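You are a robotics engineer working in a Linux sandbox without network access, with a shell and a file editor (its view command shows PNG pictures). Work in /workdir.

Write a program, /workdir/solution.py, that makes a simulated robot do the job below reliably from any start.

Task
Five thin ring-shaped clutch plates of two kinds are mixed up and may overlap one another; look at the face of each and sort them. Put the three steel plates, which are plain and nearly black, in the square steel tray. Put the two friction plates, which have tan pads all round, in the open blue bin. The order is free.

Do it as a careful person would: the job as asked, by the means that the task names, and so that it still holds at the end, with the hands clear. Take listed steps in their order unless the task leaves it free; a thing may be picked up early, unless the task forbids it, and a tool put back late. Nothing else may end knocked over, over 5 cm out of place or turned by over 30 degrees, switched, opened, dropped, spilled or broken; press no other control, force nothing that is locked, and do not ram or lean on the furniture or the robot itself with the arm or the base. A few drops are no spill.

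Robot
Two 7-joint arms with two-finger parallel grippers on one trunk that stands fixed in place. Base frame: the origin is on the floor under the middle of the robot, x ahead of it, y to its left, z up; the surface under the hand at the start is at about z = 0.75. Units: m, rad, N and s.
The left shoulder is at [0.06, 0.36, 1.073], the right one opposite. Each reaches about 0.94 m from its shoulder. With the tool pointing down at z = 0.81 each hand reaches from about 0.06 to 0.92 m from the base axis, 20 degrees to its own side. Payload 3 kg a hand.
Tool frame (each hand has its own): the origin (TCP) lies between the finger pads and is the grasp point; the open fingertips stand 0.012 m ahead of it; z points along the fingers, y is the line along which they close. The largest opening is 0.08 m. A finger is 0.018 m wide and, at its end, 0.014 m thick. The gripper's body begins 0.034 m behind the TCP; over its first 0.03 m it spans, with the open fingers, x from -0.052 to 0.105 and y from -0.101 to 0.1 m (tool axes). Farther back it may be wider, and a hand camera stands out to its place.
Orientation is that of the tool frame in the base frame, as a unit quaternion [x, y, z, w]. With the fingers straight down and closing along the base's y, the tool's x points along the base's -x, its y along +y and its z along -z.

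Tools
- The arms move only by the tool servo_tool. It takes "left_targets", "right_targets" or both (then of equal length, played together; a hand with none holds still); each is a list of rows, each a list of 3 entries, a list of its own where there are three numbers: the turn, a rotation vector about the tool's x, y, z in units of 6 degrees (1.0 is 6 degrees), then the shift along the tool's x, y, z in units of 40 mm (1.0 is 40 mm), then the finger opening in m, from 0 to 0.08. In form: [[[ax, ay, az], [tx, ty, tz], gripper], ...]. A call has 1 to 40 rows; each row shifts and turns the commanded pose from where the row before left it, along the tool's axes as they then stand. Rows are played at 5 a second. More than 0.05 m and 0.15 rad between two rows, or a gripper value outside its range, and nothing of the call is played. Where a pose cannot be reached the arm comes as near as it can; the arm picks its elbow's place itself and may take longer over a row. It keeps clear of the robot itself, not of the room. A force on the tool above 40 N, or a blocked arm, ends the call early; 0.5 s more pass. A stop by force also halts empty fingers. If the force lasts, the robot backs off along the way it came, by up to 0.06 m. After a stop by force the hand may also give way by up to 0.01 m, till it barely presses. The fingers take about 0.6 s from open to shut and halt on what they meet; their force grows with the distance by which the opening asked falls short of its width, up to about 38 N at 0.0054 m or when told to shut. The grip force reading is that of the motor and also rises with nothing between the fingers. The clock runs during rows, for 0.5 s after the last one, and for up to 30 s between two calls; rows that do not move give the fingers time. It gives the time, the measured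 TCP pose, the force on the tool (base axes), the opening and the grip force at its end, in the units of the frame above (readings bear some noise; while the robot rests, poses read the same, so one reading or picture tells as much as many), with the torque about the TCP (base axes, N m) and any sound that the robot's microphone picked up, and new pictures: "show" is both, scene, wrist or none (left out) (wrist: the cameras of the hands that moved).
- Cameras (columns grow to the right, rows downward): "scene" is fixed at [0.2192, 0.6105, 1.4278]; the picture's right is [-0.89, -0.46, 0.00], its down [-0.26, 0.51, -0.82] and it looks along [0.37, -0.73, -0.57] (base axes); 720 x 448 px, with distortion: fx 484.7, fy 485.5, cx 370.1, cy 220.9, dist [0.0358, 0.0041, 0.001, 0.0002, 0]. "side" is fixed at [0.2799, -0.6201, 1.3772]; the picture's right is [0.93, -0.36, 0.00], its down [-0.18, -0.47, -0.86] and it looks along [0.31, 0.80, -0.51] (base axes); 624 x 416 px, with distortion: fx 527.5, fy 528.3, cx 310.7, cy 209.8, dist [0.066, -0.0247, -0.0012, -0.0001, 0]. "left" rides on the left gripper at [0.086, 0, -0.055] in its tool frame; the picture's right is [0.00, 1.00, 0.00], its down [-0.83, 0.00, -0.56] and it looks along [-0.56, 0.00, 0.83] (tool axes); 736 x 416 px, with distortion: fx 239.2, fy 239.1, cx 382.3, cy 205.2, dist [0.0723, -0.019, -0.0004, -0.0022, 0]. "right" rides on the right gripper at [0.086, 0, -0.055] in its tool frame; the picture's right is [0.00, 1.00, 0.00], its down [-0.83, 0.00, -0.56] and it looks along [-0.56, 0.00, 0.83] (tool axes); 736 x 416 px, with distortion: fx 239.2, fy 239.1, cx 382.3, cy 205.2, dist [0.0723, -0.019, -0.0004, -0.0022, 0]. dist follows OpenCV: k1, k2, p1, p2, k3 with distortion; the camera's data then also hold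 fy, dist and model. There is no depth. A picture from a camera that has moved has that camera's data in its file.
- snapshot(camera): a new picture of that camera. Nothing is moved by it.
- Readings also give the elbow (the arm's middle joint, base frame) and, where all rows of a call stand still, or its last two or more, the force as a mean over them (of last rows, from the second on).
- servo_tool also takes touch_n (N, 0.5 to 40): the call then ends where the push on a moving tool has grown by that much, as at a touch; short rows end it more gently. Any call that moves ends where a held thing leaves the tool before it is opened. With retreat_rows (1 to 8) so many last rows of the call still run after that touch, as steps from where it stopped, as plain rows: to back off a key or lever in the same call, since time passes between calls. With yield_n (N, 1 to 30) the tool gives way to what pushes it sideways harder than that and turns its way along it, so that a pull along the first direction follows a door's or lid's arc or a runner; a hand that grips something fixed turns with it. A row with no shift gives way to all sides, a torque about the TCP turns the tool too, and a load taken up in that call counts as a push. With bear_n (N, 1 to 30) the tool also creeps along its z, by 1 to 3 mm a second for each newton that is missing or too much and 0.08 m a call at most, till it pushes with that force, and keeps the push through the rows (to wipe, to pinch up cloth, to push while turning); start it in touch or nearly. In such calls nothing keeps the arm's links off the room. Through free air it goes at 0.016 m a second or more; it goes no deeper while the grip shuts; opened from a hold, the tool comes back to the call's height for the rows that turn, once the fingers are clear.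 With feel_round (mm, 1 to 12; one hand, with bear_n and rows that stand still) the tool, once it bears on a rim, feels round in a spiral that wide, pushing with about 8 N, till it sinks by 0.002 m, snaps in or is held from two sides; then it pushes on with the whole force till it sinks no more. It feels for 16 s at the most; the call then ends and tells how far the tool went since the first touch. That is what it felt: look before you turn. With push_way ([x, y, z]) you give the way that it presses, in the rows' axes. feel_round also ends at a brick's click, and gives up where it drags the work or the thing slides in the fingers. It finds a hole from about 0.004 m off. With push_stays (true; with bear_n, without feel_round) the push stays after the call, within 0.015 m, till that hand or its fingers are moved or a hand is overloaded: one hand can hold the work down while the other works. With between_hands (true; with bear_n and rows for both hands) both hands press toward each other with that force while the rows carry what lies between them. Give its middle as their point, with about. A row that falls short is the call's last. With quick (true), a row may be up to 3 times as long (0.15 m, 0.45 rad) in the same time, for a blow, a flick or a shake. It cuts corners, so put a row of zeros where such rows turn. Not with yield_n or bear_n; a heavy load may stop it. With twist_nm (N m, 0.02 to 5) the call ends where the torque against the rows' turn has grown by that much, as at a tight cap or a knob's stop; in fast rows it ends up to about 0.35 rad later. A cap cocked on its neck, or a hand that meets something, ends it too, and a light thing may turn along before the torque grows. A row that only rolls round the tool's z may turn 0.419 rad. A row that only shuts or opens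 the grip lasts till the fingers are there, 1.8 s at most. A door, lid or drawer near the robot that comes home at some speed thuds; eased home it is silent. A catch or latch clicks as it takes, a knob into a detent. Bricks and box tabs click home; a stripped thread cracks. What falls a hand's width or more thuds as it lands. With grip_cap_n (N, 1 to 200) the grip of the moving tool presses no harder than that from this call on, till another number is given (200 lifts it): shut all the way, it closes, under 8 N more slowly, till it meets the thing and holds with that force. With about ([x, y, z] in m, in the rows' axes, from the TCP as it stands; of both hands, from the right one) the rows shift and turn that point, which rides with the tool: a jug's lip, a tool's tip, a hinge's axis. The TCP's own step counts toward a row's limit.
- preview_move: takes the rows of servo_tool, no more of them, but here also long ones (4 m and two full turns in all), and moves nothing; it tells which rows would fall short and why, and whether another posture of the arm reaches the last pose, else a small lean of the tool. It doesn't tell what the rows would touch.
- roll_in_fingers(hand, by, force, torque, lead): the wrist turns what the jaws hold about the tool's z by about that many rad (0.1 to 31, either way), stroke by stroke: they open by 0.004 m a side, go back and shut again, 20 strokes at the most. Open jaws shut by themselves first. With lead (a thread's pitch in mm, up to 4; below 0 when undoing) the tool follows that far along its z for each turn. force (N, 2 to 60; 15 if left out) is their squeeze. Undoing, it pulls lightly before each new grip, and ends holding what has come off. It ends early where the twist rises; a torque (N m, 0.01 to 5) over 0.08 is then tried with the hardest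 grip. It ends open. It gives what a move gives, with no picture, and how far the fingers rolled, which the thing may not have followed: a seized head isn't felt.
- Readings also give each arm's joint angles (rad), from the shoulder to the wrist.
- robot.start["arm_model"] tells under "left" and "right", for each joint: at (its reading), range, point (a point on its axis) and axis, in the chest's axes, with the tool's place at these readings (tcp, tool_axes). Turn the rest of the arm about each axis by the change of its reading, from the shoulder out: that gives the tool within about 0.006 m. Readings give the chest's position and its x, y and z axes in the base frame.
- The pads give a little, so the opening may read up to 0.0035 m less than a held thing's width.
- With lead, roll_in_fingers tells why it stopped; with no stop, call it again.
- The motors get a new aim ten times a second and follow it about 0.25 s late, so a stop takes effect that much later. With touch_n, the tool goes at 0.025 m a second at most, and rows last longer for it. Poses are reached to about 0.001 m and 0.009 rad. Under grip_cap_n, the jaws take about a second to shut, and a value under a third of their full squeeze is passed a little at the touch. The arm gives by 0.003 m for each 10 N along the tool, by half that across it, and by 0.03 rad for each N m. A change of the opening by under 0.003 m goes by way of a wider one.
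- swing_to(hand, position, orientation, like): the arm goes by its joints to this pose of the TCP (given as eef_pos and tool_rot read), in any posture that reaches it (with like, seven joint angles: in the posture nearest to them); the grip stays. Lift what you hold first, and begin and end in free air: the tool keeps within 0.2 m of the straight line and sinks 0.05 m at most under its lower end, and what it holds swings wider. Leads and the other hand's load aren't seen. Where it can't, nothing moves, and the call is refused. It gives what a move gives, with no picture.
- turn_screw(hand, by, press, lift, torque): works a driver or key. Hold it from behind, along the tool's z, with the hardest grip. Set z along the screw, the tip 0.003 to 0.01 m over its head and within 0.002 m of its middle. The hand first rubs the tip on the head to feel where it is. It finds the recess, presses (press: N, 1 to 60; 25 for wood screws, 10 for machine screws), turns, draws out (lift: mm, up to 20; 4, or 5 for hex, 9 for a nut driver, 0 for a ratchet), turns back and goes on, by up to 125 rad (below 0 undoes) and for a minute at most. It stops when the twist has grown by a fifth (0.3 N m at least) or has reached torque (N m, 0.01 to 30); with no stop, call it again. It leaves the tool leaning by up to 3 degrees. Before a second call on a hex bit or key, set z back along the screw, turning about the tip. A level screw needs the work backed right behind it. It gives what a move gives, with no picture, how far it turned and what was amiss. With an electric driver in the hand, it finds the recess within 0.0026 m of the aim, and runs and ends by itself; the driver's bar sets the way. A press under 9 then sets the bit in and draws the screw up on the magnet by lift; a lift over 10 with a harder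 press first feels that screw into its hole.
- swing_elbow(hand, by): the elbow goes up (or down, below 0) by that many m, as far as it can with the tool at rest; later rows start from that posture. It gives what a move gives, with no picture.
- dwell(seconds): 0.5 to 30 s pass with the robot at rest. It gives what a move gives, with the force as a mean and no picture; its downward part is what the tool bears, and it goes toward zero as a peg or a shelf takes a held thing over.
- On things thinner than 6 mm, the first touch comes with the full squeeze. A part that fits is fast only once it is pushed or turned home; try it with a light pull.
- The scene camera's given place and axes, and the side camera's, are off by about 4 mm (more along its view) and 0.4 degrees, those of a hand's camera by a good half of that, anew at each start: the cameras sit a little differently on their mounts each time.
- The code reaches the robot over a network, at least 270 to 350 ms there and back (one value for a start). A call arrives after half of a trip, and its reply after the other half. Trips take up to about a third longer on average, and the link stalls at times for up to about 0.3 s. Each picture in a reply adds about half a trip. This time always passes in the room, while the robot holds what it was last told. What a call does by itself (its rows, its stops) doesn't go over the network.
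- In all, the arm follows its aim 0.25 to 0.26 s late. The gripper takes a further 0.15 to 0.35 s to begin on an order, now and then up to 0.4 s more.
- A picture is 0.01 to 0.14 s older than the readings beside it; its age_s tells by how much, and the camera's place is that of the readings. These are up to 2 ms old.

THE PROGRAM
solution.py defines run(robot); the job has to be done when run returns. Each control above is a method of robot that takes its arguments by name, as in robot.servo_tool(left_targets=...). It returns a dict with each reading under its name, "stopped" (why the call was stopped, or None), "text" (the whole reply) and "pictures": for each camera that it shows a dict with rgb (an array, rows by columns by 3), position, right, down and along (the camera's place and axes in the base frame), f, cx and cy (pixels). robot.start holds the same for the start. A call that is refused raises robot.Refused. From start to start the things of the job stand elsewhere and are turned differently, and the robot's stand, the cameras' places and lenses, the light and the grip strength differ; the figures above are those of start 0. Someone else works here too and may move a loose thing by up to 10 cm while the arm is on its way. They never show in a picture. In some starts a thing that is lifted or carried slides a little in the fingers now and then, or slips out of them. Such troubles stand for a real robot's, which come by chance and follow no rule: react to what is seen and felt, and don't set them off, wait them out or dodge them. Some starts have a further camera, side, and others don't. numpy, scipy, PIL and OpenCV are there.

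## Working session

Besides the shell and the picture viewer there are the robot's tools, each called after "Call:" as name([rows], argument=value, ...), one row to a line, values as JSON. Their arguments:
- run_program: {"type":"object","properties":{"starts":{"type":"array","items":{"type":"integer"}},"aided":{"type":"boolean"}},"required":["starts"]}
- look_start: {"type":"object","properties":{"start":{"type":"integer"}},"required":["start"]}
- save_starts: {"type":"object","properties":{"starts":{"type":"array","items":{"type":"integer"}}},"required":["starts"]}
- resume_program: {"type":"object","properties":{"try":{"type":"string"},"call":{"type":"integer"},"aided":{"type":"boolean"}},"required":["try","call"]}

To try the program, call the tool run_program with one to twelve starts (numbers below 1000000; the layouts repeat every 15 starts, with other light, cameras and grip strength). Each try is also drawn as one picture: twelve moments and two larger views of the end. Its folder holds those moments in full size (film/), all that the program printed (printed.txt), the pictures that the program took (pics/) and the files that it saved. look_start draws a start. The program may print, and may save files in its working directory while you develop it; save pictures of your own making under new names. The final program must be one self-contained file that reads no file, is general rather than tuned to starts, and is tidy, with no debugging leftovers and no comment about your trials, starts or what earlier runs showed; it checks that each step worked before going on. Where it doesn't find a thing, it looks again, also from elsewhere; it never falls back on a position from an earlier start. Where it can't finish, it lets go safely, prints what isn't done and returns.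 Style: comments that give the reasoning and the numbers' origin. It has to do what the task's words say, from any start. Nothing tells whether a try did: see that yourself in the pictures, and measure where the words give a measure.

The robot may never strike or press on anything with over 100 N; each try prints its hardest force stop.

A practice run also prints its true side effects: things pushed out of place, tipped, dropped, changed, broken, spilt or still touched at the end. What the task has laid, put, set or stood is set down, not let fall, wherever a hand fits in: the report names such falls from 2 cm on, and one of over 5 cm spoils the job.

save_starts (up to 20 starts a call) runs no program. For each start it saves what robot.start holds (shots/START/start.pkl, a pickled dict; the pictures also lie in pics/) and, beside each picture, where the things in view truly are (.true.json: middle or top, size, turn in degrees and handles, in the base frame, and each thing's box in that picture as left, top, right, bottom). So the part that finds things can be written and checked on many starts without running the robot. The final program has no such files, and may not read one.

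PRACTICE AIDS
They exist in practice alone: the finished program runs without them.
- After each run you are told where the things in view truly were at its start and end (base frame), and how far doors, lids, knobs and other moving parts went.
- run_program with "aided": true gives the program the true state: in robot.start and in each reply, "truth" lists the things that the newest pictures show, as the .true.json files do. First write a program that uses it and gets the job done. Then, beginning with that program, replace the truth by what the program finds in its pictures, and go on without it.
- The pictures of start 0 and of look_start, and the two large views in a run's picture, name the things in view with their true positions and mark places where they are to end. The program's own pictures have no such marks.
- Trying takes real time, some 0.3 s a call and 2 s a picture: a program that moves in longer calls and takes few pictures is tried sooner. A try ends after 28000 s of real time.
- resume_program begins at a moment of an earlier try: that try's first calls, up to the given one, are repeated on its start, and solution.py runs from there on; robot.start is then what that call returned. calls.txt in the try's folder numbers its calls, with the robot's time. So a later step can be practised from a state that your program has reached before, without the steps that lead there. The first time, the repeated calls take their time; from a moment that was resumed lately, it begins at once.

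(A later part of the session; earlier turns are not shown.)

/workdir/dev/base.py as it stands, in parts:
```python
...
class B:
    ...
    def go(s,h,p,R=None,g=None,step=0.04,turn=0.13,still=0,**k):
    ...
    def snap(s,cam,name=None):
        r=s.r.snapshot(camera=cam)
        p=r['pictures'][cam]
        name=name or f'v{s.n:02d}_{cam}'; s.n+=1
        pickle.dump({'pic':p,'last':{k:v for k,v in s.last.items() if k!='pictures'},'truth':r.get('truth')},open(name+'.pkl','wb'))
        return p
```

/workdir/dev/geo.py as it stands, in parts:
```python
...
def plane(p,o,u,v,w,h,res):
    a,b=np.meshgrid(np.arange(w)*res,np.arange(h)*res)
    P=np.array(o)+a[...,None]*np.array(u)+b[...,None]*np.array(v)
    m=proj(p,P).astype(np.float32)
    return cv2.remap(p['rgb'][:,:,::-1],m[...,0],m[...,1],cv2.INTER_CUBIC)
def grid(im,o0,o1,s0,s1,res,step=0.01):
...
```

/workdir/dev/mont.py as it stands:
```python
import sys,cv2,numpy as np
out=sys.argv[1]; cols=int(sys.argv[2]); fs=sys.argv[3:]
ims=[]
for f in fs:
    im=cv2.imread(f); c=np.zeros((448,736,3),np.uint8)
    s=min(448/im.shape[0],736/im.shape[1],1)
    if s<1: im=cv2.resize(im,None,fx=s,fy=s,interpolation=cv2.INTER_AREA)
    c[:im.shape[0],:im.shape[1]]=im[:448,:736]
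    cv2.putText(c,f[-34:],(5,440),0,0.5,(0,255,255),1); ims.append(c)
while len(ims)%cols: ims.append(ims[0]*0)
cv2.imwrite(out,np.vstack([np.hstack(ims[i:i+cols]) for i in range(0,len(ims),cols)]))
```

Call:
run_program(starts=[0], aided=true)

```text
start 0: the program ran to its end; ended at 69 s after 57 calls; force stops 0; side effects: steel plate was dropped, not set down; friction plate was dropped, not set down; steel clutch plate was let fall 6 cm into its place; worn friction plate was let fall 8 cm into its place; picture: runs/003_start0/film.png
truly, at the start (base frame, m): steel clutch plate middle [0.499, -0.06, 0.754], turned -90.0 degrees; steel soaking tray middle [0.662, 0.175, 0.77], turned -7.0 degrees; worn friction plate middle [0.499, -0.01, 0.754], turned -90.0 degrees; parts bin middle [0.665, -0.081, 0.812], turned 0.0 degrees; steel clutch plate middle [0.499, 0.04, 0.754], turned -90.0 degrees; worn friction plate middle [0.499, 0.09, 0.753], turned -90.0 degrees; steel clutch plate middle [0.499, 0.14, 0.751], turned -90.0 degrees; wire brush middle [0.515, -0.37, 0.77], turned 88.0 degrees; blue plastic scraper middle [0.624, -0.344, 0.761], turned 85.0 degrees; low round stool middle [0.816, 0.453, 0.833], turned -90.0 degrees
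truly, at the end (base frame, m): steel clutch plate middle [0.66, 0.175, 0.755], turned -88.0 degrees; steel soaking tray middle [0.662, 0.175, 0.77], turned -7.0 degrees; worn friction plate middle [0.666, -0.063, 0.755], turned -91.0 degrees; parts bin middle [0.665, -0.082, 0.812], turned 0.0 degrees; steel clutch plate middle [0.499, 0.04, 0.754], turned -90.0 degrees; worn friction plate middle [0.499, 0.09, 0.753], turned -90.0 degrees; steel clutch plate middle [0.499, 0.14, 0.751], turned -90.0 degrees; oil spinner cup middle [0.835, -0.056, 0.76], turned -90.0 degrees; used clutch spring middle [0.838, -0.007, 0.762], turned -123.0 degrees; used clutch spring middle [0.848, 0.009, 0.762], turned -123.0 degrees; clutch lifter plate middle [0.882, -0.034, 0.774], turned -112.0 degrees; used clutch spring middle [0.858, 0.025, 0.762], turned -123.0 degrees; black side panel middle [0.903, -0.049, 0.762], turned -90.0 degrees; primary drive gear middle [0.889, -0.021, 0.76], turned -90.0 degrees; blue plastic scraper middle [0.624, -0.344, 0.761], turned 85.0 degrees; used clutch spring middle [0.89, 0.023, 0.77], turned -90.0 degrees
: [-0.0, -0.0001, 1.0729]
chest axes: [[1.0, 0.0, 0.0], [0.0, 1.0, 0.0], [0.0, 0.0, 1.0]]
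stopped in row 9 (right hand): the force on the tool changed by as much as was asked; the commanded pose now lies on the row's line, as far along as the tool got
raw 49.6 [0.4992, -0.0578, 0.7624] [-0.003, 1.0, 0.002, -0.001] [0.1, -0.2, -0.3] [0.02, -0.01, 0.01] 0.0304 0.1 None
raw 51.4 [0.4992, -0.058, 0.7623] [0.001, 1.0, -0.001, 0.0] [0.1, 1.0, 0.3] [0.0, 0.02, 0.03] 0.0105 38.1 None
raw 52.8 [0.4992, -0.058, 0.7623] [0.001, 1.0, -0.001, 0.0] [0.4, -0.4, 0.6] [-0.02, 0.01, 0.0] 0.0105 37.7 None
go right t=54.9 to [ 0.4992 -0.058   0.7923] at [ 0.4982 -0.0571  0.7927] err [-1.   0.9  0.4] rot [0.11 0.   0.11] F [0.1, 0.1, 0.5] T [0.01, 0.03, 0.0] w 0.0104 f 37.9 stop None
go right t=57.4 to [ 0.499 -0.058  0.93 ] at [ 0.4985 -0.0599  0.9309] err [-0.5 -1.9  0.9] rot [-0.23  0.11 -0.23] F [-0.4, -0.7, 0.1] T [-0.03, 0.03, -0.03] w 0.0104 f 37.9 stop None
go right t=59.2 to [ 0.665 -0.11   0.93 ] at [ 0.6661 -0.1083  0.9288] err [ 1.1  1.7 -1.2] rot [-0.34 -0.11  0.11] F [-0.1, 0.1, 0.4] T [-0.04, 0.02, -0.02] w 0.0104 f 38.2 stop None
go right t=63.9 to [ 0.665 -0.11   0.845] at [ 0.6652 -0.1117  0.8451] err [ 0.2 -1.7  0.1] rot [ 0.23 -0.34  0.11] F [-0.5, -0.2, -1.4] T [0.0, 0.02, 0.02] w 0.0104 f 38.2 stop None
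raw 67.0 [0.6653, -0.1118, 0.8452] [0.001, 1.0, -0.004, -0.002] [-1.0, -0.5, -0.4] [0.0, 0.01, 0.0] 0.03 0.1 None
clock: 67.0
left_eef_pos: [0.5498, 0.4491, 1.0989]
left_tool_rot: [0.0, 1.0, 0.0, 0.0]
left_contact_force: [0.5, -0.2, -0.2]
left_mean force: [-0.3, 0.11, -0.09]
left_wrist_torque: [0.02, 0.04, -0.02]
left_grip_width: 0.08
left_finger_force: 0.1
left_joint angles: [-0.101, -0.169, -0.075, 2.189, -0.014, 1.122, -0.169]
left_elbow: [0.0847, 0.3712, 1.3963]
right_eef_pos: [0.6653, -0.1118, 0.8452]
right_tool_rot: [0.001, 1.0, -0.004, -0.002]
right_contact_force: [-1.0, -0.5, -0.4]
right_mean force: [0.04, 0.1, -0.08]
right_wrist_torque: [0.0, 0.01, 0.0]
right_grip_width: 0.03
right_finger_force: 0.1
right_joint angles: [0.267, 0.62, 0.134, 1.794, -0.124, 0.74, 0.471]
right_elbow: [0.2995, -0.2842, 1.2837]
right joints allow a turn about the tool's z of: [2.269, -4.538]
chest position: [-0.0, -0.0001, 1.0729]
chest axes: [[1.0, 0.0, 0.0], [0.0, 1.0, 0.0], [0.0, 0.0, 1.0]]
go right t=68.4 to [ 0.665 -0.11   0.95 ] at [ 0.6621 -0.1104  0.95  ] err [-2.9 -0.4  0. ] rot [ 0.34 -0.23 -0.34] F [0.3, 0.6, -0.5] T [0.02, 0.01, 0.01] w 0.03 f 0.1 stop None
```

```bash
cd /workdir; grep -E '^(go|raw|stopped)' runs/003_start0/printed.txt; ls runs/003_start0/pics | grep png | tr '\n' ' '; P=runs/003_start0/pics;  python3 dev/mont.py m_a.png 2 $(ls $P/*.png | sed -n '5,12p')
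```

```text
go left t=1.7 to [0.55 0.45 1.1 ] at [0.5497 0.4491 1.0992] err [-0.3 -0.9 -0.8] rot [0.11 0.   0.  ] F [-1.0, -0.3, -0.8] T [0.03, 0.03, -0.02] w 0.08 f 0.0 stop None
go right t=3.9 to [ 0.499 -0.107  0.95 ] at [ 0.5006 -0.1061  0.949 ] err [ 1.6  0.9 -1. ] rot [0.11 0.11 0.34] F [-0.1, 0.3, -0.6] T [0.04, -0.04, 0.0] w 0.0303 f 0.0 stop None
go right t=5.7 to [ 0.499 -0.107  0.78 ] at [ 0.4977 -0.1059  0.7797] err [-1.3  1.1 -0.3] rot [-0.23 -0.11 -0.34] F [-1.0, 0.1, 0.1] T [-0.02, 0.0, 0.01] w 0.0303 f 0.1 stop None
raw 6.8 [0.4976, -0.1062, 0.7793] [-0.003, 1.0, 0.001, 0.001] [-0.2, -0.2, -0.5] [0.01, 0.03, -0.01] 0.0303 0.0 None
raw 8.2 [0.4976, -0.1062, 0.7793] [-0.003, 1.0, 0.001, 0.001] [0.3, -1.0, -0.2] [-0.06, -0.02, -0.05] 0.0303 0.0 None
go right t=9.2 to [ 0.499 -0.107  0.775] at [ 0.4989 -0.107   0.7754] err [-0.1  0.   0.4] rot [-0.11 -0.11  0.11] F [1.1, 0.0, 1.2] T [-0.02, 0.01, -0.02] w 0.0303 f 0.0 stop None
raw 10.2 [0.4988, -0.1072, 0.7754] [0.002, 1.0, 0.001, 0.001] [-0.4, 0.2, 0.0] [0.06, -0.01, 0.01] 0.0303 0.0 None
go right t=11.2 to [ 0.499 -0.107  0.775] at [ 0.4995 -0.108   0.7756] err [ 0.5 -1.   0.6] rot [-0.11 -0.11 -0.34] F [0.4, 0.0, 0.4] T [0.02, 0.0, 0.0] w 0.0303 f 0.0 stop None
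raw 14.2 [0.4984, -0.1076, 0.7625] [-0.003, 1.0, 0.001, 0.001] [-0.1, -0.2, -0.1] [0.0, -0.01, 0.01] 0.0303 0.0 stopped in row 9 (right hand): the force on the tool changed by as much as was asked; the commanded pose now lies on the row's line, as far along as the tool got
stopped in row 9 (right hand): the force on the tool changed by as much as was asked; the commanded pose now lies on the row's line, as far along as the tool got
raw 15.6 [0.4984, -0.1076, 0.7625] [-0.003, 1.0, 0.001, 0.001] [-0.4, -0.7, -0.6] [0.03, 0.01, 0.03] 0.0303 0.0 None
raw 17.5 [0.4988, -0.1084, 0.7624] [-0.003, 1.0, -0.001, -0.003] [-0.1, -0.3, 1.0] [0.01, 0.04, -0.02] 0.0122 38.1 None
raw 18.9 [0.4988, -0.1084, 0.7624] [-0.003, 1.0, -0.001, -0.003] [0.3, 0.1, 0.5] [0.0, 0.03, -0.04] 0.0122 37.8 None
go right t=20.9 to [ 0.4988 -0.1084  0.7924] at [ 0.5002 -0.1081  0.7924] err [1.4 0.3 0. ] rot [ 0.   -0.23  0.23] F [-0.2, -0.1, -0.7] T [-0.02, 0.01, 0.01] w 0.0122 f 38.4 stop None
go right t=23.5 to [ 0.499 -0.107  0.93 ] at [ 0.4987 -0.1085  0.9306] err [-0.3 -1.5  0.6] rot [ 0.   -0.11  0.23] F [-1.0, 0.8, -0.5] T [-0.01, 0.0, 0.04] w 0.0122 f 38.3 stop None
go right t=26.3 to [0.662 0.128 0.93 ] at [0.6609 0.1304 0.9282] err [-1.1  2.4 -1.8] rot [ 0.   -0.23 -0.23] F [0.4, 0.4, -0.9] T [0.03, 0.01, -0.01] w 0.0122 f 38.0 stop None
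go right t=28.0 to [0.662 0.128 0.87 ] at [0.6607 0.1289 0.87  ] err [-1.3  0.9  0. ] rot [ 0.11  0.23 -0.23] F [0.0, 0.0, 0.2] T [-0.03, 0.01, 0.01] w 0.0122 f 37.8 stop None
go right t=31.4 to [0.662 0.128 0.8  ] at [0.6606 0.1284 0.8395] err [-1.4  0.4 39.5] rot [ 0.34  0.46 -0.11] F [-0.5, 0.4, 0.3] T [-0.05, 0.02, 0.0] w 0.0122 f 37.9 stop stopped in row 2 (right hand): the force on the tool changed by as much as was asked; the commanded pose now lies on the row's line, as far along as the tool got
raw 34.1 [0.6605, 0.128, 0.8404] [-0.002, 1.0, 0.0, -0.002] [1.6, 0.2, 2.5] [-0.18, 0.07, 0.05] 0.0304 0.1 None
go right t=35.5 to [0.662 0.128 0.95 ] at [0.6617 0.1268 0.95  ] err [-0.3 -1.2  0. ] rot [-0.34  0.    0.34] F [0.0, 0.1, -0.5] T [0.03, -0.03, 0.02] w 0.0304 f 0.1 stop None
go right t=37.9 to [ 0.499 -0.058  0.95 ] at [ 0.4989 -0.0568  0.95  ] err [-0.1  1.2  0. ] rot [ 0.23  0.   -0.23] F [0.0, 0.8, 0.2] T [-0.02, 0.04, -0.02] w 0.0304 f 0.0 stop None
go right t=39.7 to [ 0.499 -0.058  0.78 ] at [ 0.5014 -0.0582  0.7805] err [ 2.4 -0.2  0.5] rot [ 0.23 -0.11  0.34] F [-0.1, 0.3, 0.0] T [-0.01, 0.0, 0.02] w 0.0304 f 0.0 stop None
raw 40.7 [0.5012, -0.0584, 0.7804] [0.003, 1.0, -0.002, 0.001] [0.4, -0.1, 0.3] [-0.01, 0.02, -0.02] 0.0304 0.1 None
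raw 42.1 [0.5012, -0.0584, 0.7804] [0.003, 1.0, -0.002, 0.001] [0.1, -0.2, -0.7] [-0.02, -0.01, -0.02] 0.0304 0.0 None
go right t=43.2 to [ 0.499 -0.058  0.775] at [ 0.4988 -0.0585  0.7751] err [-0.2 -0.5  0.1] rot [-0.23  0.11 -0.34] F [-0.1, -0.2, -0.5] T [0.02, -0.04, 0.01] w 0.0304 f 0.0 stop None
raw 44.2 [0.4989, -0.0584, 0.7752] [-0.002, 1.0, 0.002, -0.001] [0.0, -0.2, 0.6] [-0.02, -0.01, 0.0] 0.0304 0.0 None
go right t=45.2 to [ 0.499 -0.058  0.775] at [ 0.4984 -0.0577  0.775 ] err [-0.6  0.3  0. ] rot [-0.23  0.11 -0.34] F [0.1, 0.9, -0.2] T [0.02, 0.02, 0.0] w 0.0304 f 0.0 stop None
raw 48.1 [0.4991, -0.0578, 0.7624] [-0.002, 1.0, 0.002, -0.001] [-0.3, 0.5, 0.3] [-0.02, -0.02, -0.02] 0.0304 0.1 stopped in row 9 (right hand): the force on the tool changed by as much as was asked; the commanded pose now lies on the row's line, as far along as the tool got
stopped in row 9 (right hand): the force on the tool changed by as much as was asked; the commanded pose now lies on the row's line, as far along as the tool got
raw 49.6 [0.4992, -0.0578, 0.7624] [-0.003, 1.0, 0.002, -0.001] [0.1, -0.2, -0.3] [0.02, -0.01, 0.01] 0.0304 0.1 None
raw 51.4 [0.4992, -0.058, 0.7623] [0.001, 1.0, -0.001, 0.0] [0.1, 1.0, 0.3] [0.0, 0.02, 0.03] 0.0105 38.1 None
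raw 52.8 [0.4992, -0.058, 0.7623] [0.001, 1.0, -0.001, 0.0] [0.4, -0.4, 0.6] [-0.02, 0.01, 0.0] 0.0105 37.7 None
go right t=54.9 to [ 0.4992 -0.058   0.7923] at [ 0.4982 -0.0571  0.7927] err [-1.   0.9  0.4] rot [0.11 0.   0.11] F [0.1, 0.1, 0.5] T [0.01, 0.03, 0.0] w 0.0104 f 37.9 stop None
go right t=57.4 to [ 0.499 -0.058  0.93 ] at [ 0.4985 -0.0599  0.9309] err [-0.5 -1.9  0.9] rot [-0.23  0.11 -0.23] F [-0.4, -0.7, 0.1] T [-0.03, 0.03, -0.03] w 0.0104 f 37.9 stop None
go right t=59.2 to [ 0.665 -0.11   0.93 ] at [ 0.6661 -0.1083  0.9288] err [ 1.1  1.7 -1.2] rot [-0.34 -0.11  0.11] F [-0.1, 0.1, 0.4] T [-0.04, 0.02, -0.02] w 0.0104 f 38.2 stop None
go right t=63.9 to [ 0.665 -0.11   0.845] at [ 0.6652 -0.1117  0.8451] err [ 0.2 -1.7  0.1] rot [ 0.23 -0.34  0.11] F [-0.5, -0.2, -1.4] T [0.0, 0.02, 0.02] w 0.0104 f 38.2 stop None
raw 67.0 [0.6653, -0.1118, 0.8452] [0.001, 1.0, -0.004, -0.002] [-1.0, -0.5, -0.4] [0.0, 0.01, 0.0] 0.03 0.1 None
go right t=68.4 to [ 0.665 -0.11   0.95 ] at [ 0.6621 -0.1104  0.95  ] err [-2.9 -0.4  0. ] rot [ 0.34 -0.23 -0.34] F [0.3, 0.6, -0.5] T [0.02, 0.01, 0.01] w 0.03 f 0.1 stop None
000_left.png 000_right.png 000_scene.png 000_side.png 011_right.png 014_right.png 018_right.png 020_right.png 021_scene.png 023_right.png 025_right.png 028_right.png 029_scene.png 031_right.png 032_scene.png 044_right.png 048_right.png 051_right.png 054_right.png 055_scene.png 058_right.png 061_right.png 062_scene.png 063_side.png 066_right.png 
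```

View /workdir/m_a.png

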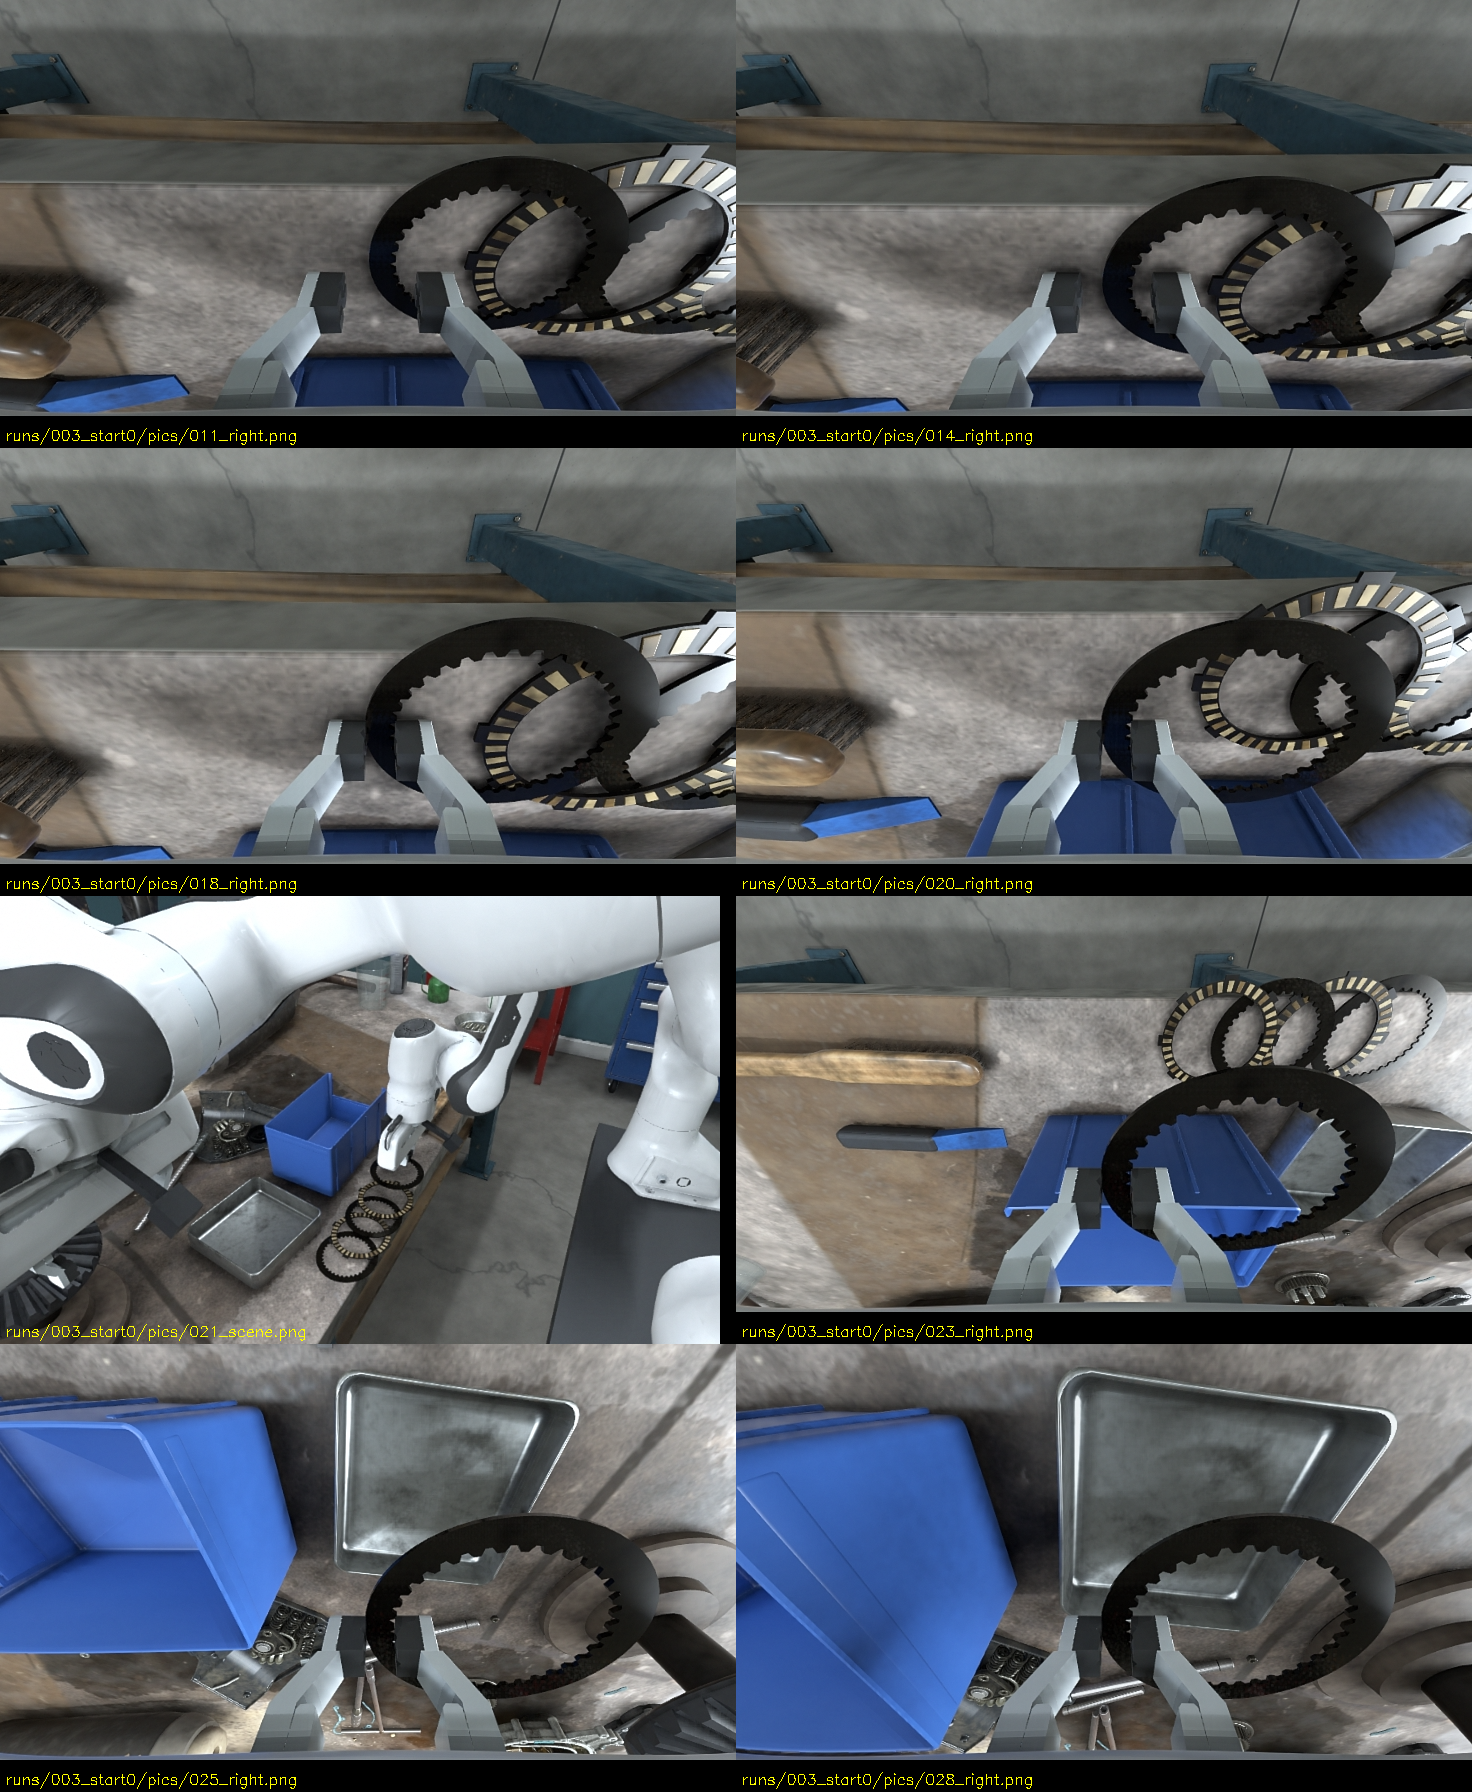

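```bash
cd /workdir; python3 - <<'E'
import sys; sys.path.insert(0,'dev')
from geo import *
res=0.0004
d=pickle.load(open('runs/002_start0/v07_right.pkl','rb'))
out=[]
for z in (0.875,0.754):
    im=plane(d['pic'],[0.57,-0.22,z],[0,1,0],[1,0,0],700,480,res)
    out.append(grid(im,-0.22,0.57,1,1,res))
d=pickle.load(open('runs/002_start0/v06_side.pkl','rb'))
im=plane(d['pic'],[0.53,-0.1985,0.91],[1,0,0],[0,0,-1],700,480,res)
out.append(grid(im,0.53,0.91,1,-1,res))
d=pickle.load(open('runs/002_start0/v00_right.pkl','rb'))
im=plane(d['pic'],[0.592,-0.22,0.91],[0,1,0],[0,0,-1],700,480,res)
out.append(grid(im,-0.22,0.91,1,-1,res))
cv2.imwrite('m_a.png',np.vstack([np.hstack(out[:2]),np.hstack(out[2:])]))
E
P=runs/003_start0/pics;  python3 dev/mont.py m_b.png 2 $P/054_right.png $P/058_right.png $P/061_right.png $P/066_right.png
```

```text
(no output)
```

View /workdir/m_a.png

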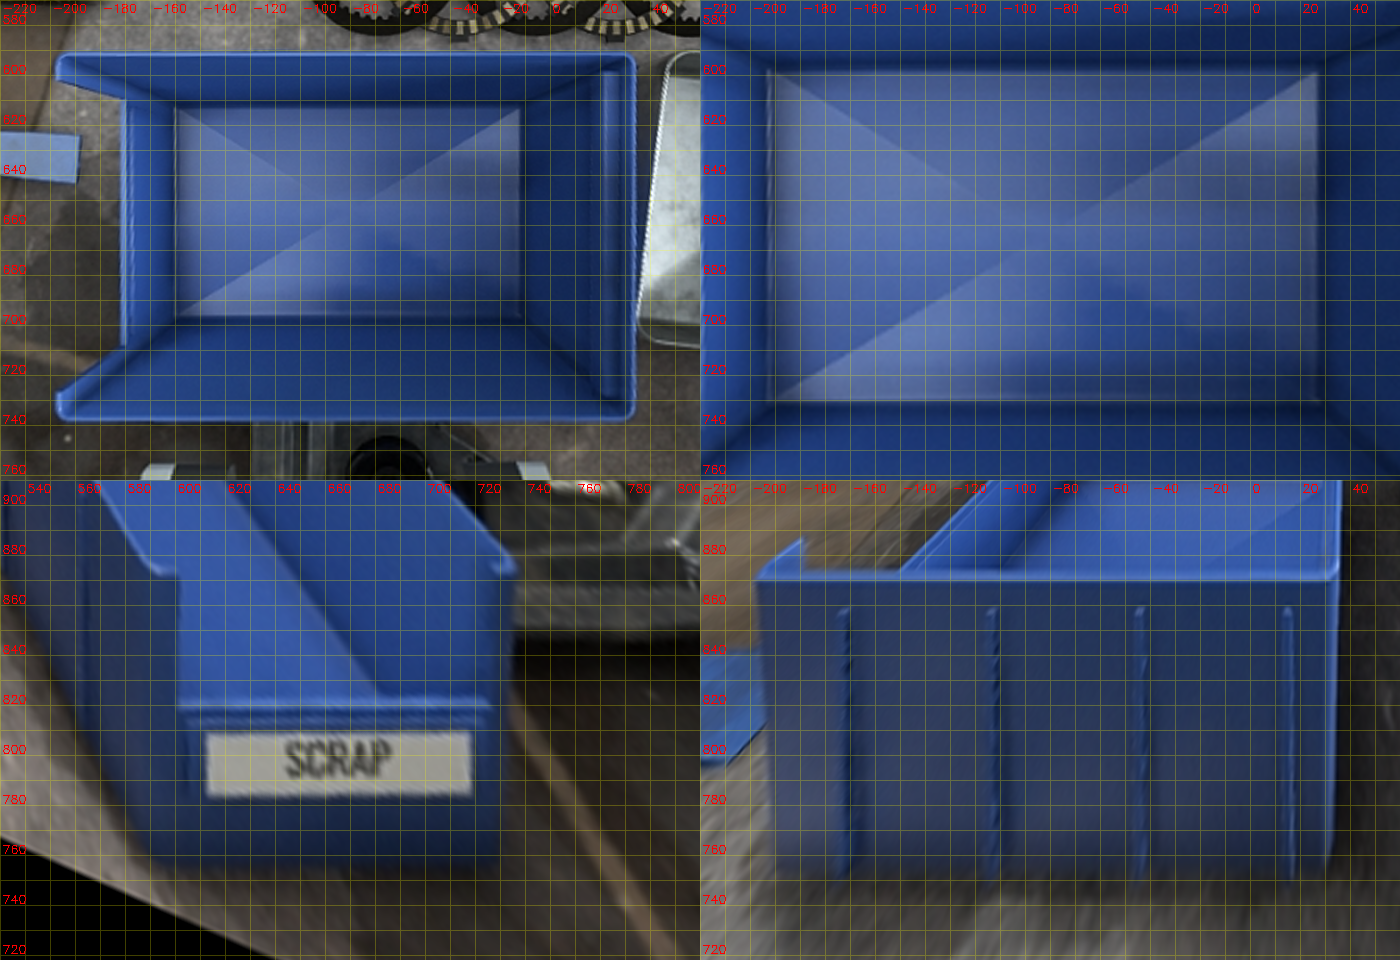

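View /workdir/m_b.png

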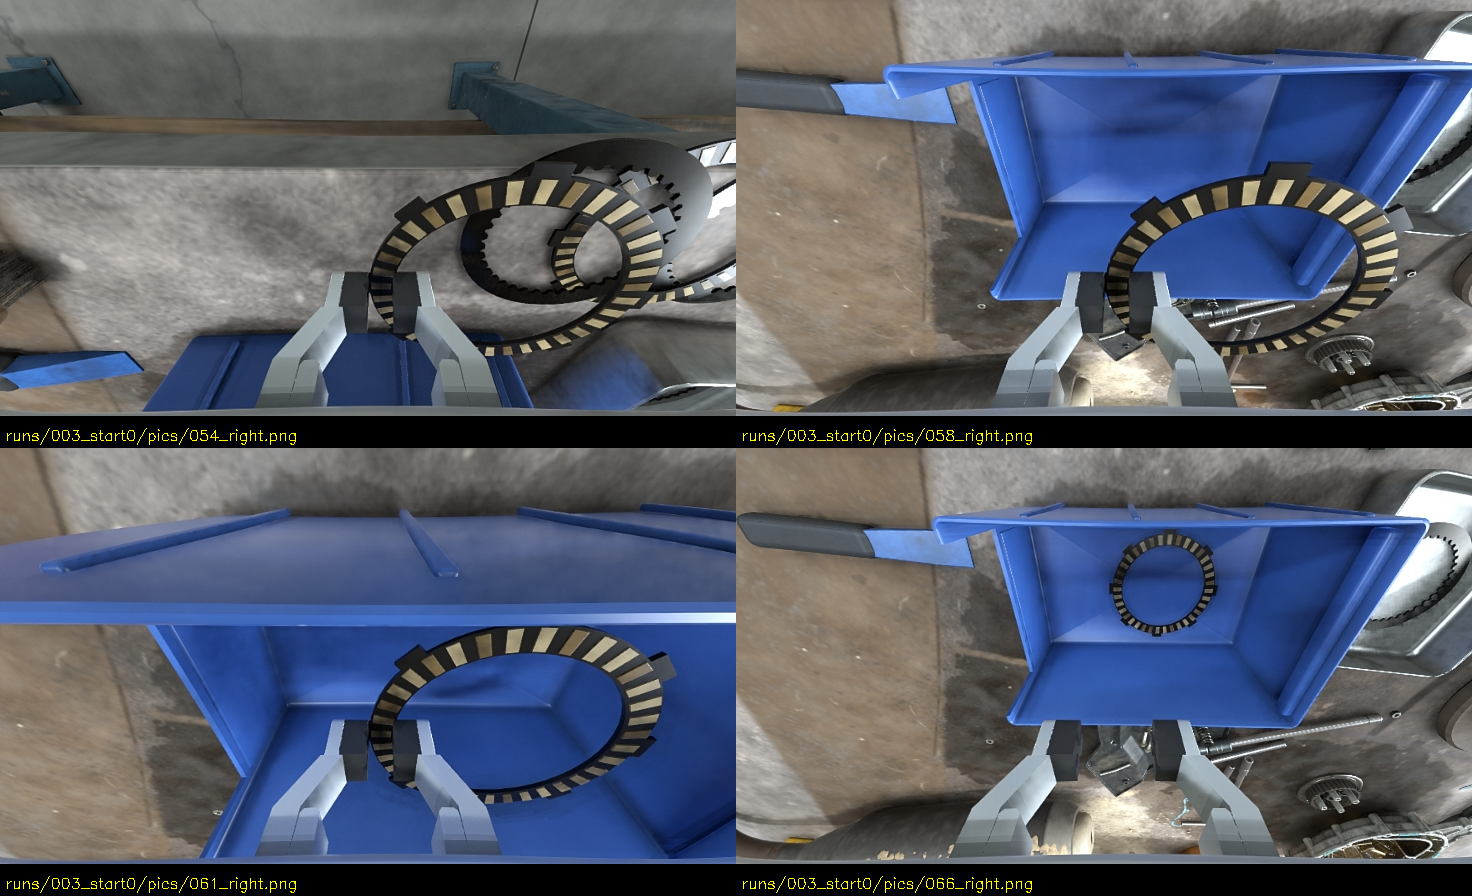

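```bash
cd /workdir; cat > dev/fit.py <<'E'
import numpy as np
from scipy.spatial.transform import Rotation as Rot
from scipy.optimize import minimize
def boxpts(lo,hi,s=0.004):
    ax=[np.linspace(a,b,max(2,int(np.ceil((b-a)/s))+1)) for a,b in zip(lo,hi)]
    G=np.stack(np.meshgrid(*ax,indexing='ij'),-1)
    m=np.zeros(G.shape[:3],bool); m[[0,-1]]=1; m[:,[0,-1]]=1; m[:,:,[0,-1]]=1
    return G[m]
def Ry(a): return Rot.from_rotvec([0,np.radians(a),0]).as_matrix()
def Rx(a): return Rot.from_rotvec([np.radians(a),0,0]).as_matrix()
def Rz(a): return Rot.from_rotvec([0,0,np.radians(a)]).as_matrix()
def hand(op=0.022):
    P=[boxpts([-0.021,-0.101,-0.1],[0.021,0.101,-0.034],0.006),
       boxpts([-0.052,-0.016,-0.08],[-0.028,0.016,-0.042])]
    cam=boxpts([-0.014,-0.014,-0.026],[0.014,0.014,0.0],0.003)@Ry(-34).T+[0.086,0,-0.055]
    br=boxpts([-0.03,-0.004,-0.004],[0.03,0.004,0.004],0.003)@Ry(-21).T+[0.056,0,-0.083]
    P+=[cam,br]
    for s in (1,-1):
        P.append(boxpts([-0.009,op/2,-0.005],[0.009,op/2+0.014,0.012])*[1,s,1])
        P.append(boxpts([-0.01,op/2+0.005,-0.034],[0.01,op/2+0.026,-0.012])*[1,s,1])
    a=np.linspace(0,2*np.pi,40,endpoint=False)
    for z in np.arange(-0.108,-0.26,-0.008):
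        P.append(np.c_[0.044*np.cos(a),0.044*np.sin(a),np.full(40,z)])
    return np.vstack(P)
def ring(side=1,flat=False):
    a=np.linspace(0,2*np.pi,48,endpoint=False)
    if flat:
        c=np.array([0,0,0.048+0.003]); return c,c+np.c_[0.056*np.cos(a),0*a,0.056*np.sin(a)]
    c=np.array([0,side*0.048,0.0105]); return c,c+np.c_[0.057*np.cos(a),0.057*np.sin(a),0*a]
# bin frame: origin on table under middle, open front to -y
BOX=[([-0.073,-0.117,0],[-0.068,0.117,0.125]),([0.068,-0.117,0],[0.073,0.117,0.125]),
     ([-0.073,0.11,0],[0.073,0.117,0.125]),([-0.073,0.10,0.11],[0.073,0.117,0.125]),
     ([-0.073,-0.118,0],[0.073,-0.11,0.071]),([-0.073,-0.117,0],[-0.062,-0.112,0.125]),([0.062,-0.117,0],[0.073,-0.112,0.125])]
C=np.array([(np.array(a)+b)/2 for a,b in BOX]);H=np.array([(np.array(b)-a)/2 for a,b in BOX])
def clear(P):
    q=np.abs(P[:,None]-C)-H
    return (np.linalg.norm(np.maximum(q,0),axis=2)+np.minimum(q.max(2),0)).min(1)
DOWN=np.diag([-1.,1,-1])
if __name__=='__main__':
    import sys
    HP=hand(); c,RP=ring(1,sys.argv[1]=='flat'); A=np.vstack([HP,RP]); want=float(sys.argv[2])
    rng=np.random.default_rng(0); res=[]
    def pose(x):
        R=Rz(x[2])@DOWN@Rx(x[3])@Ry(x[4]); return np.array([x[0]/1000,x[1]/1000,x[5]/1000])-R@c,R
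    def f(x):
        t,R=pose(x); P=A@R.T+t; Q=P[P[:,2]<0.14]
        cl=clear(Q).min(); fl=min(P[len(HP):,2].min()-0.004,P[:len(HP),2].min()-0.004-want)
        out=max(0,abs(x[0])-20)+max(0,abs(x[1])-60)
        return x[5]+8000*max(0,want-cl)+8000*max(0,-fl)+5*out
    for k in range(40):
        x=np.array([0,rng.uniform(-50,50),rng.choice([0,180])+rng.uniform(-40,40),rng.uniform(-50,50),rng.uniform(-30,30),70])
        for rep in range(2):
            r=minimize(f,x,method='Nelder-Mead',options=dict(maxfev=500,initial_simplex=np.vstack([x,x+np.diag([4,10,8,8,6,-12])])));x=r.x
        t,R=pose(x); res.append((r.fun,x,(RP@R.T+t)[:,2].min()))
    for fv,x,lo in sorted(res,key=lambda a:a[0])[:14]: print(round(fv-4,1),x.round(1),'lowest',round(lo*1000-4,1))
E
(timeout 550 python3 dev/fit.py rad 0.004 > /tmp/a.txt &  timeout 550 python3 dev/fit.py flat 0.006 > /tmp/b.txt; wait); cat /tmp/a.txt; echo; cat /tmp/b.txt; cat runs/003_start0/calls.txt | sed -n '40,57p'
```

```text
27.2 [-7.3  4.4 -4.7 21.8  3.6 31.2] lowest 5.8
27.4 [ -7.6 -10.9 -16.8  15.6   4.1  31.4] lowest 11.6
27.4 [  7.3  -1.1 175.7  26.6   3.2  31.4] lowest 1.8
27.6 [ -7.5  -0.7 -10.5  21.8   3.2  31.6] lowest 6.2
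27.8 [  7.  -23.9 180.6  28.6   2.   31.8] lowest 0.5
30.3 [  8.1 -15.9 198.3  32.1  -1.8  34.3] lowest 0.0
33.6 [  7.6 -30.7 170.9  22.2 -12.5  37.6] lowest 9.2
33.7 [  7.1   6.7 171.5  36.3   1.   37.7] lowest 0.0
33.8 [  8.2  15.6 185.   28.9  13.9  37.8] lowest 3.8
34.5 [-7.5 -2.2 13.4 32.9 13.7 38.5] lowest 1.6
35.9 [  7.8  38.4 189.1  33.4  14.6  39.8] lowest 2.3
49.3 [ -2.5 -41.7 -90.1   1.4  -5.6   9.9] lowest 0.2
53.1 [10.  39.9 -0.   4.1  1.   8.2] lowest 0.0
54.1 [ -4.    0.4 -41.8   4.   -0.3   8. ] lowest 0.0

41.0 [  1.3  60.   -0.7 -42.8  -3.8  45. ] lowest -0.0
41.1 [  6.2  60.  -20.2 -42.8   5.1  45.1] lowest 0.0
41.3 [ -5.9  60.   -8.2 -42.4   1.1  45.3] lowest 0.0
41.9 [ -5.2 -30.3 180.   41.5  -5.1  45.9] lowest 0.0
42.3 [ -3.6 -27.8 196.7  40.9  11.7  46.3] lowest 0.0
43.1 [  9.6 -30.8 -27.5 -39.6  12.3  47.1] lowest 0.0
44.5 [  0.4 -53.6   0.1 -37.4  -0.   48.5] lowest 0.0
44.9 [  0.5 -54.5  -4.1 -36.7   1.9  48.9] lowest 0.0
45.2 [ -5.4 -27.9  42.1 -36.1 -29.2  49.2] lowest -0.0
47.0 [ -6.4  48.8   8.5 -33.8  -3.9  51. ] lowest 0.6
49.9 [  6.5 -60.    8.4  27.    2.5  53.9] lowest 0.0
50.1 [  7.  -59.3 193.1 -26.8  -6.3  54.1] lowest 0.1
51.3 [  8.4 -45.2 198.2 -24.    3.2  55.3] lowest 0.2
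54.2 [ -5.3 -60.  180.4  14.5 -16.3  58.2] lowest 0.0
40 49.6 s servo_tool
41 49.9 s snapshot
42 51.4 s servo_tool
43 52.8 s servo_tool
44 53.1 s snapshot
45 54.9 s servo_tool
46 55.2 s snapshot
47 55.6 s snapshot
48 57.4 s servo_tool
49 59.2 s servo_tool
50 59.5 s snapshot
51 63.9 s servo_tool
52 64.2 s snapshot
53 64.6 s snapshot
54 65.0 s snapshot
55 67.0 s servo_tool
56 68.4 s servo_tool
57 68.7 s snapshot
```

```bash
cd /workdir; cat > dev/e3.py <<'E'
def run(robot):
    b=B(robot)
    h='right'
    b.go('left',[0.55,0.45,1.1],DOWN)
    b.go(h,[0.64,-0.088,0.93],DOWN,0.02)
    for dx in (0.045,0.055,0.061,0.066,0.070,0.074,0.078,0.083):
        x=0.5945+dx
        b.go(h,[x,-0.088,0.85],DOWN)
        b.go(h,[x,-0.088,0.838],DOWN)
        b.go(h,[x,-0.088,0.77],DOWN,step=0.004,touch_n=2.5)
        p,R=b.pose(h)
        print('PROBE wall at tool x',round(p[0]-0.5945,4),'rim at tool z',round(p[2]-0.875,4),'y',p[1])
        if dx in (0.061,0.07): b.snap(h); b.snap('side')
E
cat dev/base.py dev/e3.py > solution.py
```

```text
(no output)
```

Call:
run_program(starts=[0], aided=true)

```text
start 0: the program ran to its end; ended at 46 s after 30 calls; force stops 0; side effects: old parts bin is still touched; picture: runs/004_start0/film.png
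truly, at the start (base frame, m): steel clutch plate middle [0.499, -0.06, 0.754], turned -90.0 degrees; steel soaking tray middle [0.662, 0.175, 0.77], turned -7.0 degrees; worn friction plate middle [0.499, -0.01, 0.754], turned -90.0 degrees; parts bin middle [0.665, -0.081, 0.812], turned 0.0 degrees; steel clutch plate middle [0.499, 0.04, 0.754], turned -90.0 degrees; worn friction plate middle [0.499, 0.09, 0.753], turned -90.0 degrees; steel clutch plate middle [0.499, 0.14, 0.751], turned -90.0 degrees; wire brush middle [0.515, -0.37, 0.77], turned 88.0 degrees; blue plastic scraper middle [0.624, -0.344, 0.761], turned 85.0 degrees; low round stool middle [0.816, 0.453, 0.833], turned -90.0 degrees
truly, at the end (base frame, m): steel clutch plate middle [0.499, -0.06, 0.754], turned -90.0 degrees; steel soaking tray middle [0.662, 0.175, 0.77], turned -7.0 degrees; worn friction plate middle [0.499, -0.01, 0.754], turned -90.0 degrees; parts bin middle [0.666, -0.081, 0.812], turned 0.0 degrees; steel clutch plate middle [0.499, 0.04, 0.754], turned -90.0 degrees; worn friction plate middle [0.499, 0.09, 0.753], turned -90.0 degrees; steel clutch plate middle [0.499, 0.14, 0.751], turned -90.0 degrees; oil spinner cup middle [0.835, -0.056, 0.76], turned -90.0 degrees; used clutch spring middle [0.838, -0.007, 0.762], turned -123.0 degrees; used clutch spring middle [0.848, 0.009, 0.762], turned -123.0 degrees; clutch lifter plate middle [0.882, -0.034, 0.774], turned -112.0 degrees; used clutch spring middle [0.858, 0.025, 0.762], turned -123.0 degrees; primary drive gear middle [0.889, -0.021, 0.76], turned -90.0 degrees; black side panel middle [0.903, -0.049, 0.762], turned -90.0 degrees; used clutch spring middle [0.89, 0.023, 0.77], turned -90.0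 degrees; clutch flange bolt middle [0.917, -0.066, 0.757], turned 75.0 degrees
e force on the tool changed by as much as was asked; the commanded pose now lies on the row's line, as far along as the tool got
PROBE wall at tool x 0.0708 rim at tool z -0.0706 y -0.0887
go right t=33.8 to [ 0.6685 -0.088   0.85  ] at [ 0.6683 -0.0881  0.8487] err [-0.2 -0.1 -1.3] rot [-0.34  0.23  0.  ] F [0.3, -0.3, -0.5] T [0.01, 0.02, 0.0] w 0.0197 f 0.0 stop None
go right t=34.8 to [ 0.6685 -0.088   0.838 ] at [ 0.6683 -0.0876  0.8385] err [-0.2  0.4  0.5] rot [ 0.23 -0.11  0.  ] F [-0.6, 0.3, 1.0] T [-0.02, -0.01, 0.04] w 0.0197 f 0.0 stop None
go right t=37.3 to [ 0.6685 -0.088   0.77  ] at [ 0.6683 -0.0877  0.8134] err [-0.2  0.3 43.4] rot [0.11 0.11 0.  ] F [0.0, -0.5, 0.6] T [-0.03, 0.04, -0.01] w 0.0197 f 0.1 stop stopped in row 9 (right hand): the force on the tool changed by as much as was asked; the commanded pose now lies on the row's line, as far along as the tool got
PROBE wall at tool x 0.0738 rim at tool z -0.0616 y -0.0877
go right t=38.3 to [ 0.6725 -0.088   0.85  ] at [ 0.6733 -0.089   0.85  ] err [ 0.8 -1.   0. ] rot [0.23 0.   0.11] F [-0.5, -0.4, -1.3] T [0.02, 0.05, 0.04] w 0.0197 f 0.0 stop None
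go right t=39.3 to [ 0.6725 -0.088   0.838 ] at [ 0.6722 -0.0873  0.8385] err [-0.3  0.7  0.5] rot [-0.34  0.23  0.  ] F [0.3, -0.3, -0.5] T [0.03, -0.02, 0.04] w 0.0197 f 0.0 stop None
go right t=41.7 to [ 0.6725 -0.088   0.77  ] at [ 0.6716 -0.0871  0.8156] err [-0.9  0.9 45.6] rot [-0.34  0.46  0.  ] F [-1.0, -0.1, 1.5] T [-0.02, 0.07, -0.01] w 0.0197 f 0.0 stop stopped in row 8 (right hand): the force on the tool changed by as much as was asked; the commanded pose now lies on the row's line, as far along as the tool got
PROBE wall at tool x 0.0771 rim at tool z -0.0594 y -0.0871
go right t=42.7 to [ 0.6775 -0.088   0.85  ] at [ 0.6768 -0.0893  0.8494] err [-0.7 -1.3 -0.6] rot [ 0.23 -0.57  0.  ] F [0.2, 0.6, -0.9] T [0.06, -0.01, -0.03] w 0.0197 f 0.0 stop None
go right t=43.7 to [ 0.6775 -0.088   0.838 ] at [ 0.6783 -0.0884  0.8388] err [ 0.8 -0.4  0.8] rot [-0.11  0.    0.  ] F [0.0, 0.1, 0.0] T [0.0, 0.01, 0.01] w 0.0197 f 0.1 stop None
go right t=45.9 to [ 0.6775 -0.088   0.77  ] at [ 0.6781 -0.0885  0.8199] err [ 0.6 -0.5 49.9] rot [0.   0.23 0.  ] F [-0.6, -0.1, 1.1] T [0.01, 0.05, -0.03] w 0.0197 f 0.0 stop stopped in row 7 (right hand): the force on the tool changed by as much as was asked; the commanded pose now lies on the row's line, as far along as the tool got
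PROBE wall at tool x 0.0836 rim at tool z -0.0551 y -0.0885
```

```bash
cd /workdir; grep PROBE runs/004_start0/printed.txt; grep -B1 PROBE runs/004_start0/printed.txt | grep '^go' | cut -c1-200
```

```text
PROBE wall at tool x 0.0444 rim at tool z -0.081 y -0.0876
PROBE wall at tool x 0.0576 rim at tool z -0.0758 y -0.0893
PROBE wall at tool x 0.0618 rim at tool z -0.0742 y -0.0881
PROBE wall at tool x 0.0656 rim at tool z -0.0728 y -0.0888
PROBE wall at tool x 0.0708 rim at tool z -0.0706 y -0.0887
PROBE wall at tool x 0.0738 rim at tool z -0.0616 y -0.0877
PROBE wall at tool x 0.0771 rim at tool z -0.0594 y -0.0871
PROBE wall at tool x 0.0836 rim at tool z -0.0551 y -0.0885
go right t=9.7 to [ 0.6395 -0.088   0.77  ] at [ 0.6389 -0.0876  0.794 ] err [-0.6  0.4 24. ] rot [-0.23 -0.11  0.23] F [0.1, -0.4, 1.9] T [-0.05, 0.03, -0.04] w 0.0197 f 0.0 stop stopped in row 14 (r
go right t=15.2 to [ 0.6495 -0.088   0.77  ] at [ 0.6521 -0.0893  0.7992] err [ 2.6 -1.3 29.2] rot [0.   0.34 0.23] F [0.0, 0.5, 1.3] T [0.03, 0.03, 0.0] w 0.0197 f 0.1 stop stopped in row 12 (right h
go right t=20.5 to [ 0.6555 -0.088   0.77  ] at [ 0.6563 -0.0881  0.8008] err [ 0.8 -0.1 30.8] rot [-0.23  0.34  0.11] F [0.8, -0.3, 0.9] T [0.01, 0.08, 0.03] w 0.0197 f 0.0 stop stopped in row 12 (ri
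go right t=26.6 to [ 0.6605 -0.088   0.77  ] at [ 0.6601 -0.0888  0.8022] err [-0.4 -0.8 32.2] rot [-0.11  0.34 -0.46] F [-0.6, -0.3, 0.1] T [0.0, 0.04, 0.0] w 0.0197 f 0.0 stop stopped in row 11 (rig
go right t=31.6 to [ 0.6645 -0.088   0.77  ] at [ 0.6653 -0.0887  0.8044] err [ 0.8 -0.7 34.4] rot [0.23 0.   0.  ] F [0.6, 0.2, -0.2] T [0.03, 0.02, -0.03] w 0.0197 f 0.0 stop stopped in row 10 (righ
go right t=37.3 to [ 0.6685 -0.088   0.77  ] at [ 0.6683 -0.0877  0.8134] err [-0.2  0.3 43.4] rot [0.11 0.11 0.  ] F [0.0, -0.5, 0.6] T [-0.03, 0.04, -0.01] w 0.0197 f 0.1 stop stopped in row 9 (righ
go right t=41.7 to [ 0.6725 -0.088   0.77  ] at [ 0.6716 -0.0871  0.8156] err [-0.9  0.9 45.6] rot [-0.34  0.46  0.  ] F [-1.0, -0.1, 1.5] T [-0.02, 0.07, -0.01] w 0.0197 f 0.0 stop stopped in row 8 (
go right t=45.9 to [ 0.6775 -0.088   0.77  ] at [ 0.6781 -0.0885  0.8199] err [ 0.6 -0.5 49.9] rot [0.   0.23 0.  ] F [-0.6, -0.1, 1.1] T [0.01, 0.05, -0.03] w 0.0197 f 0.0 stop stopped in row 7 (righ
```

```bash
cd /workdir; cat > dev/e4.py <<'E'
def run(robot):
    b=B(robot)
    h='right'; b.grip[h]=0.0
    PSI,PHI,YAW,CX,CY=25,3,0,-0.007,0.0
    R=Rz(YAW)@DOWN@Rx(PSI)@Ry(PHI)
    c=np.array([0,0.048,0.008])
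    ctr=np.array([0.665+CX,-0.081+CY,0.0])
    def at(z): return ctr+[0,0,z]-R@c
    b.go(h,at(0.93),R)
    b.go(h,at(0.90),R)
    b.snap(h)
    b.go(h,at(0.83),R,step=0.01)
    b.snap(h)
    b.go(h,at(0.825),R,step=0.01)
    b.go(h,at(0.765),R,step=0.004,touch_n=2)
    p,Q=b.pose(h); print('centre',p+Q@c)
    b.snap(h); b.snap('side'); b.snap('scene')
    b.go(h,p,R,0.022,still=3)
    print(b.last['text'][-300:])
    b.snap(h)
    b.go(h,p+[0,0,0.13],R,step=0.02)
    b.snap(h)
E
cat dev/base.py dev/e4.py > solution.py
```

```text
(no output)
```

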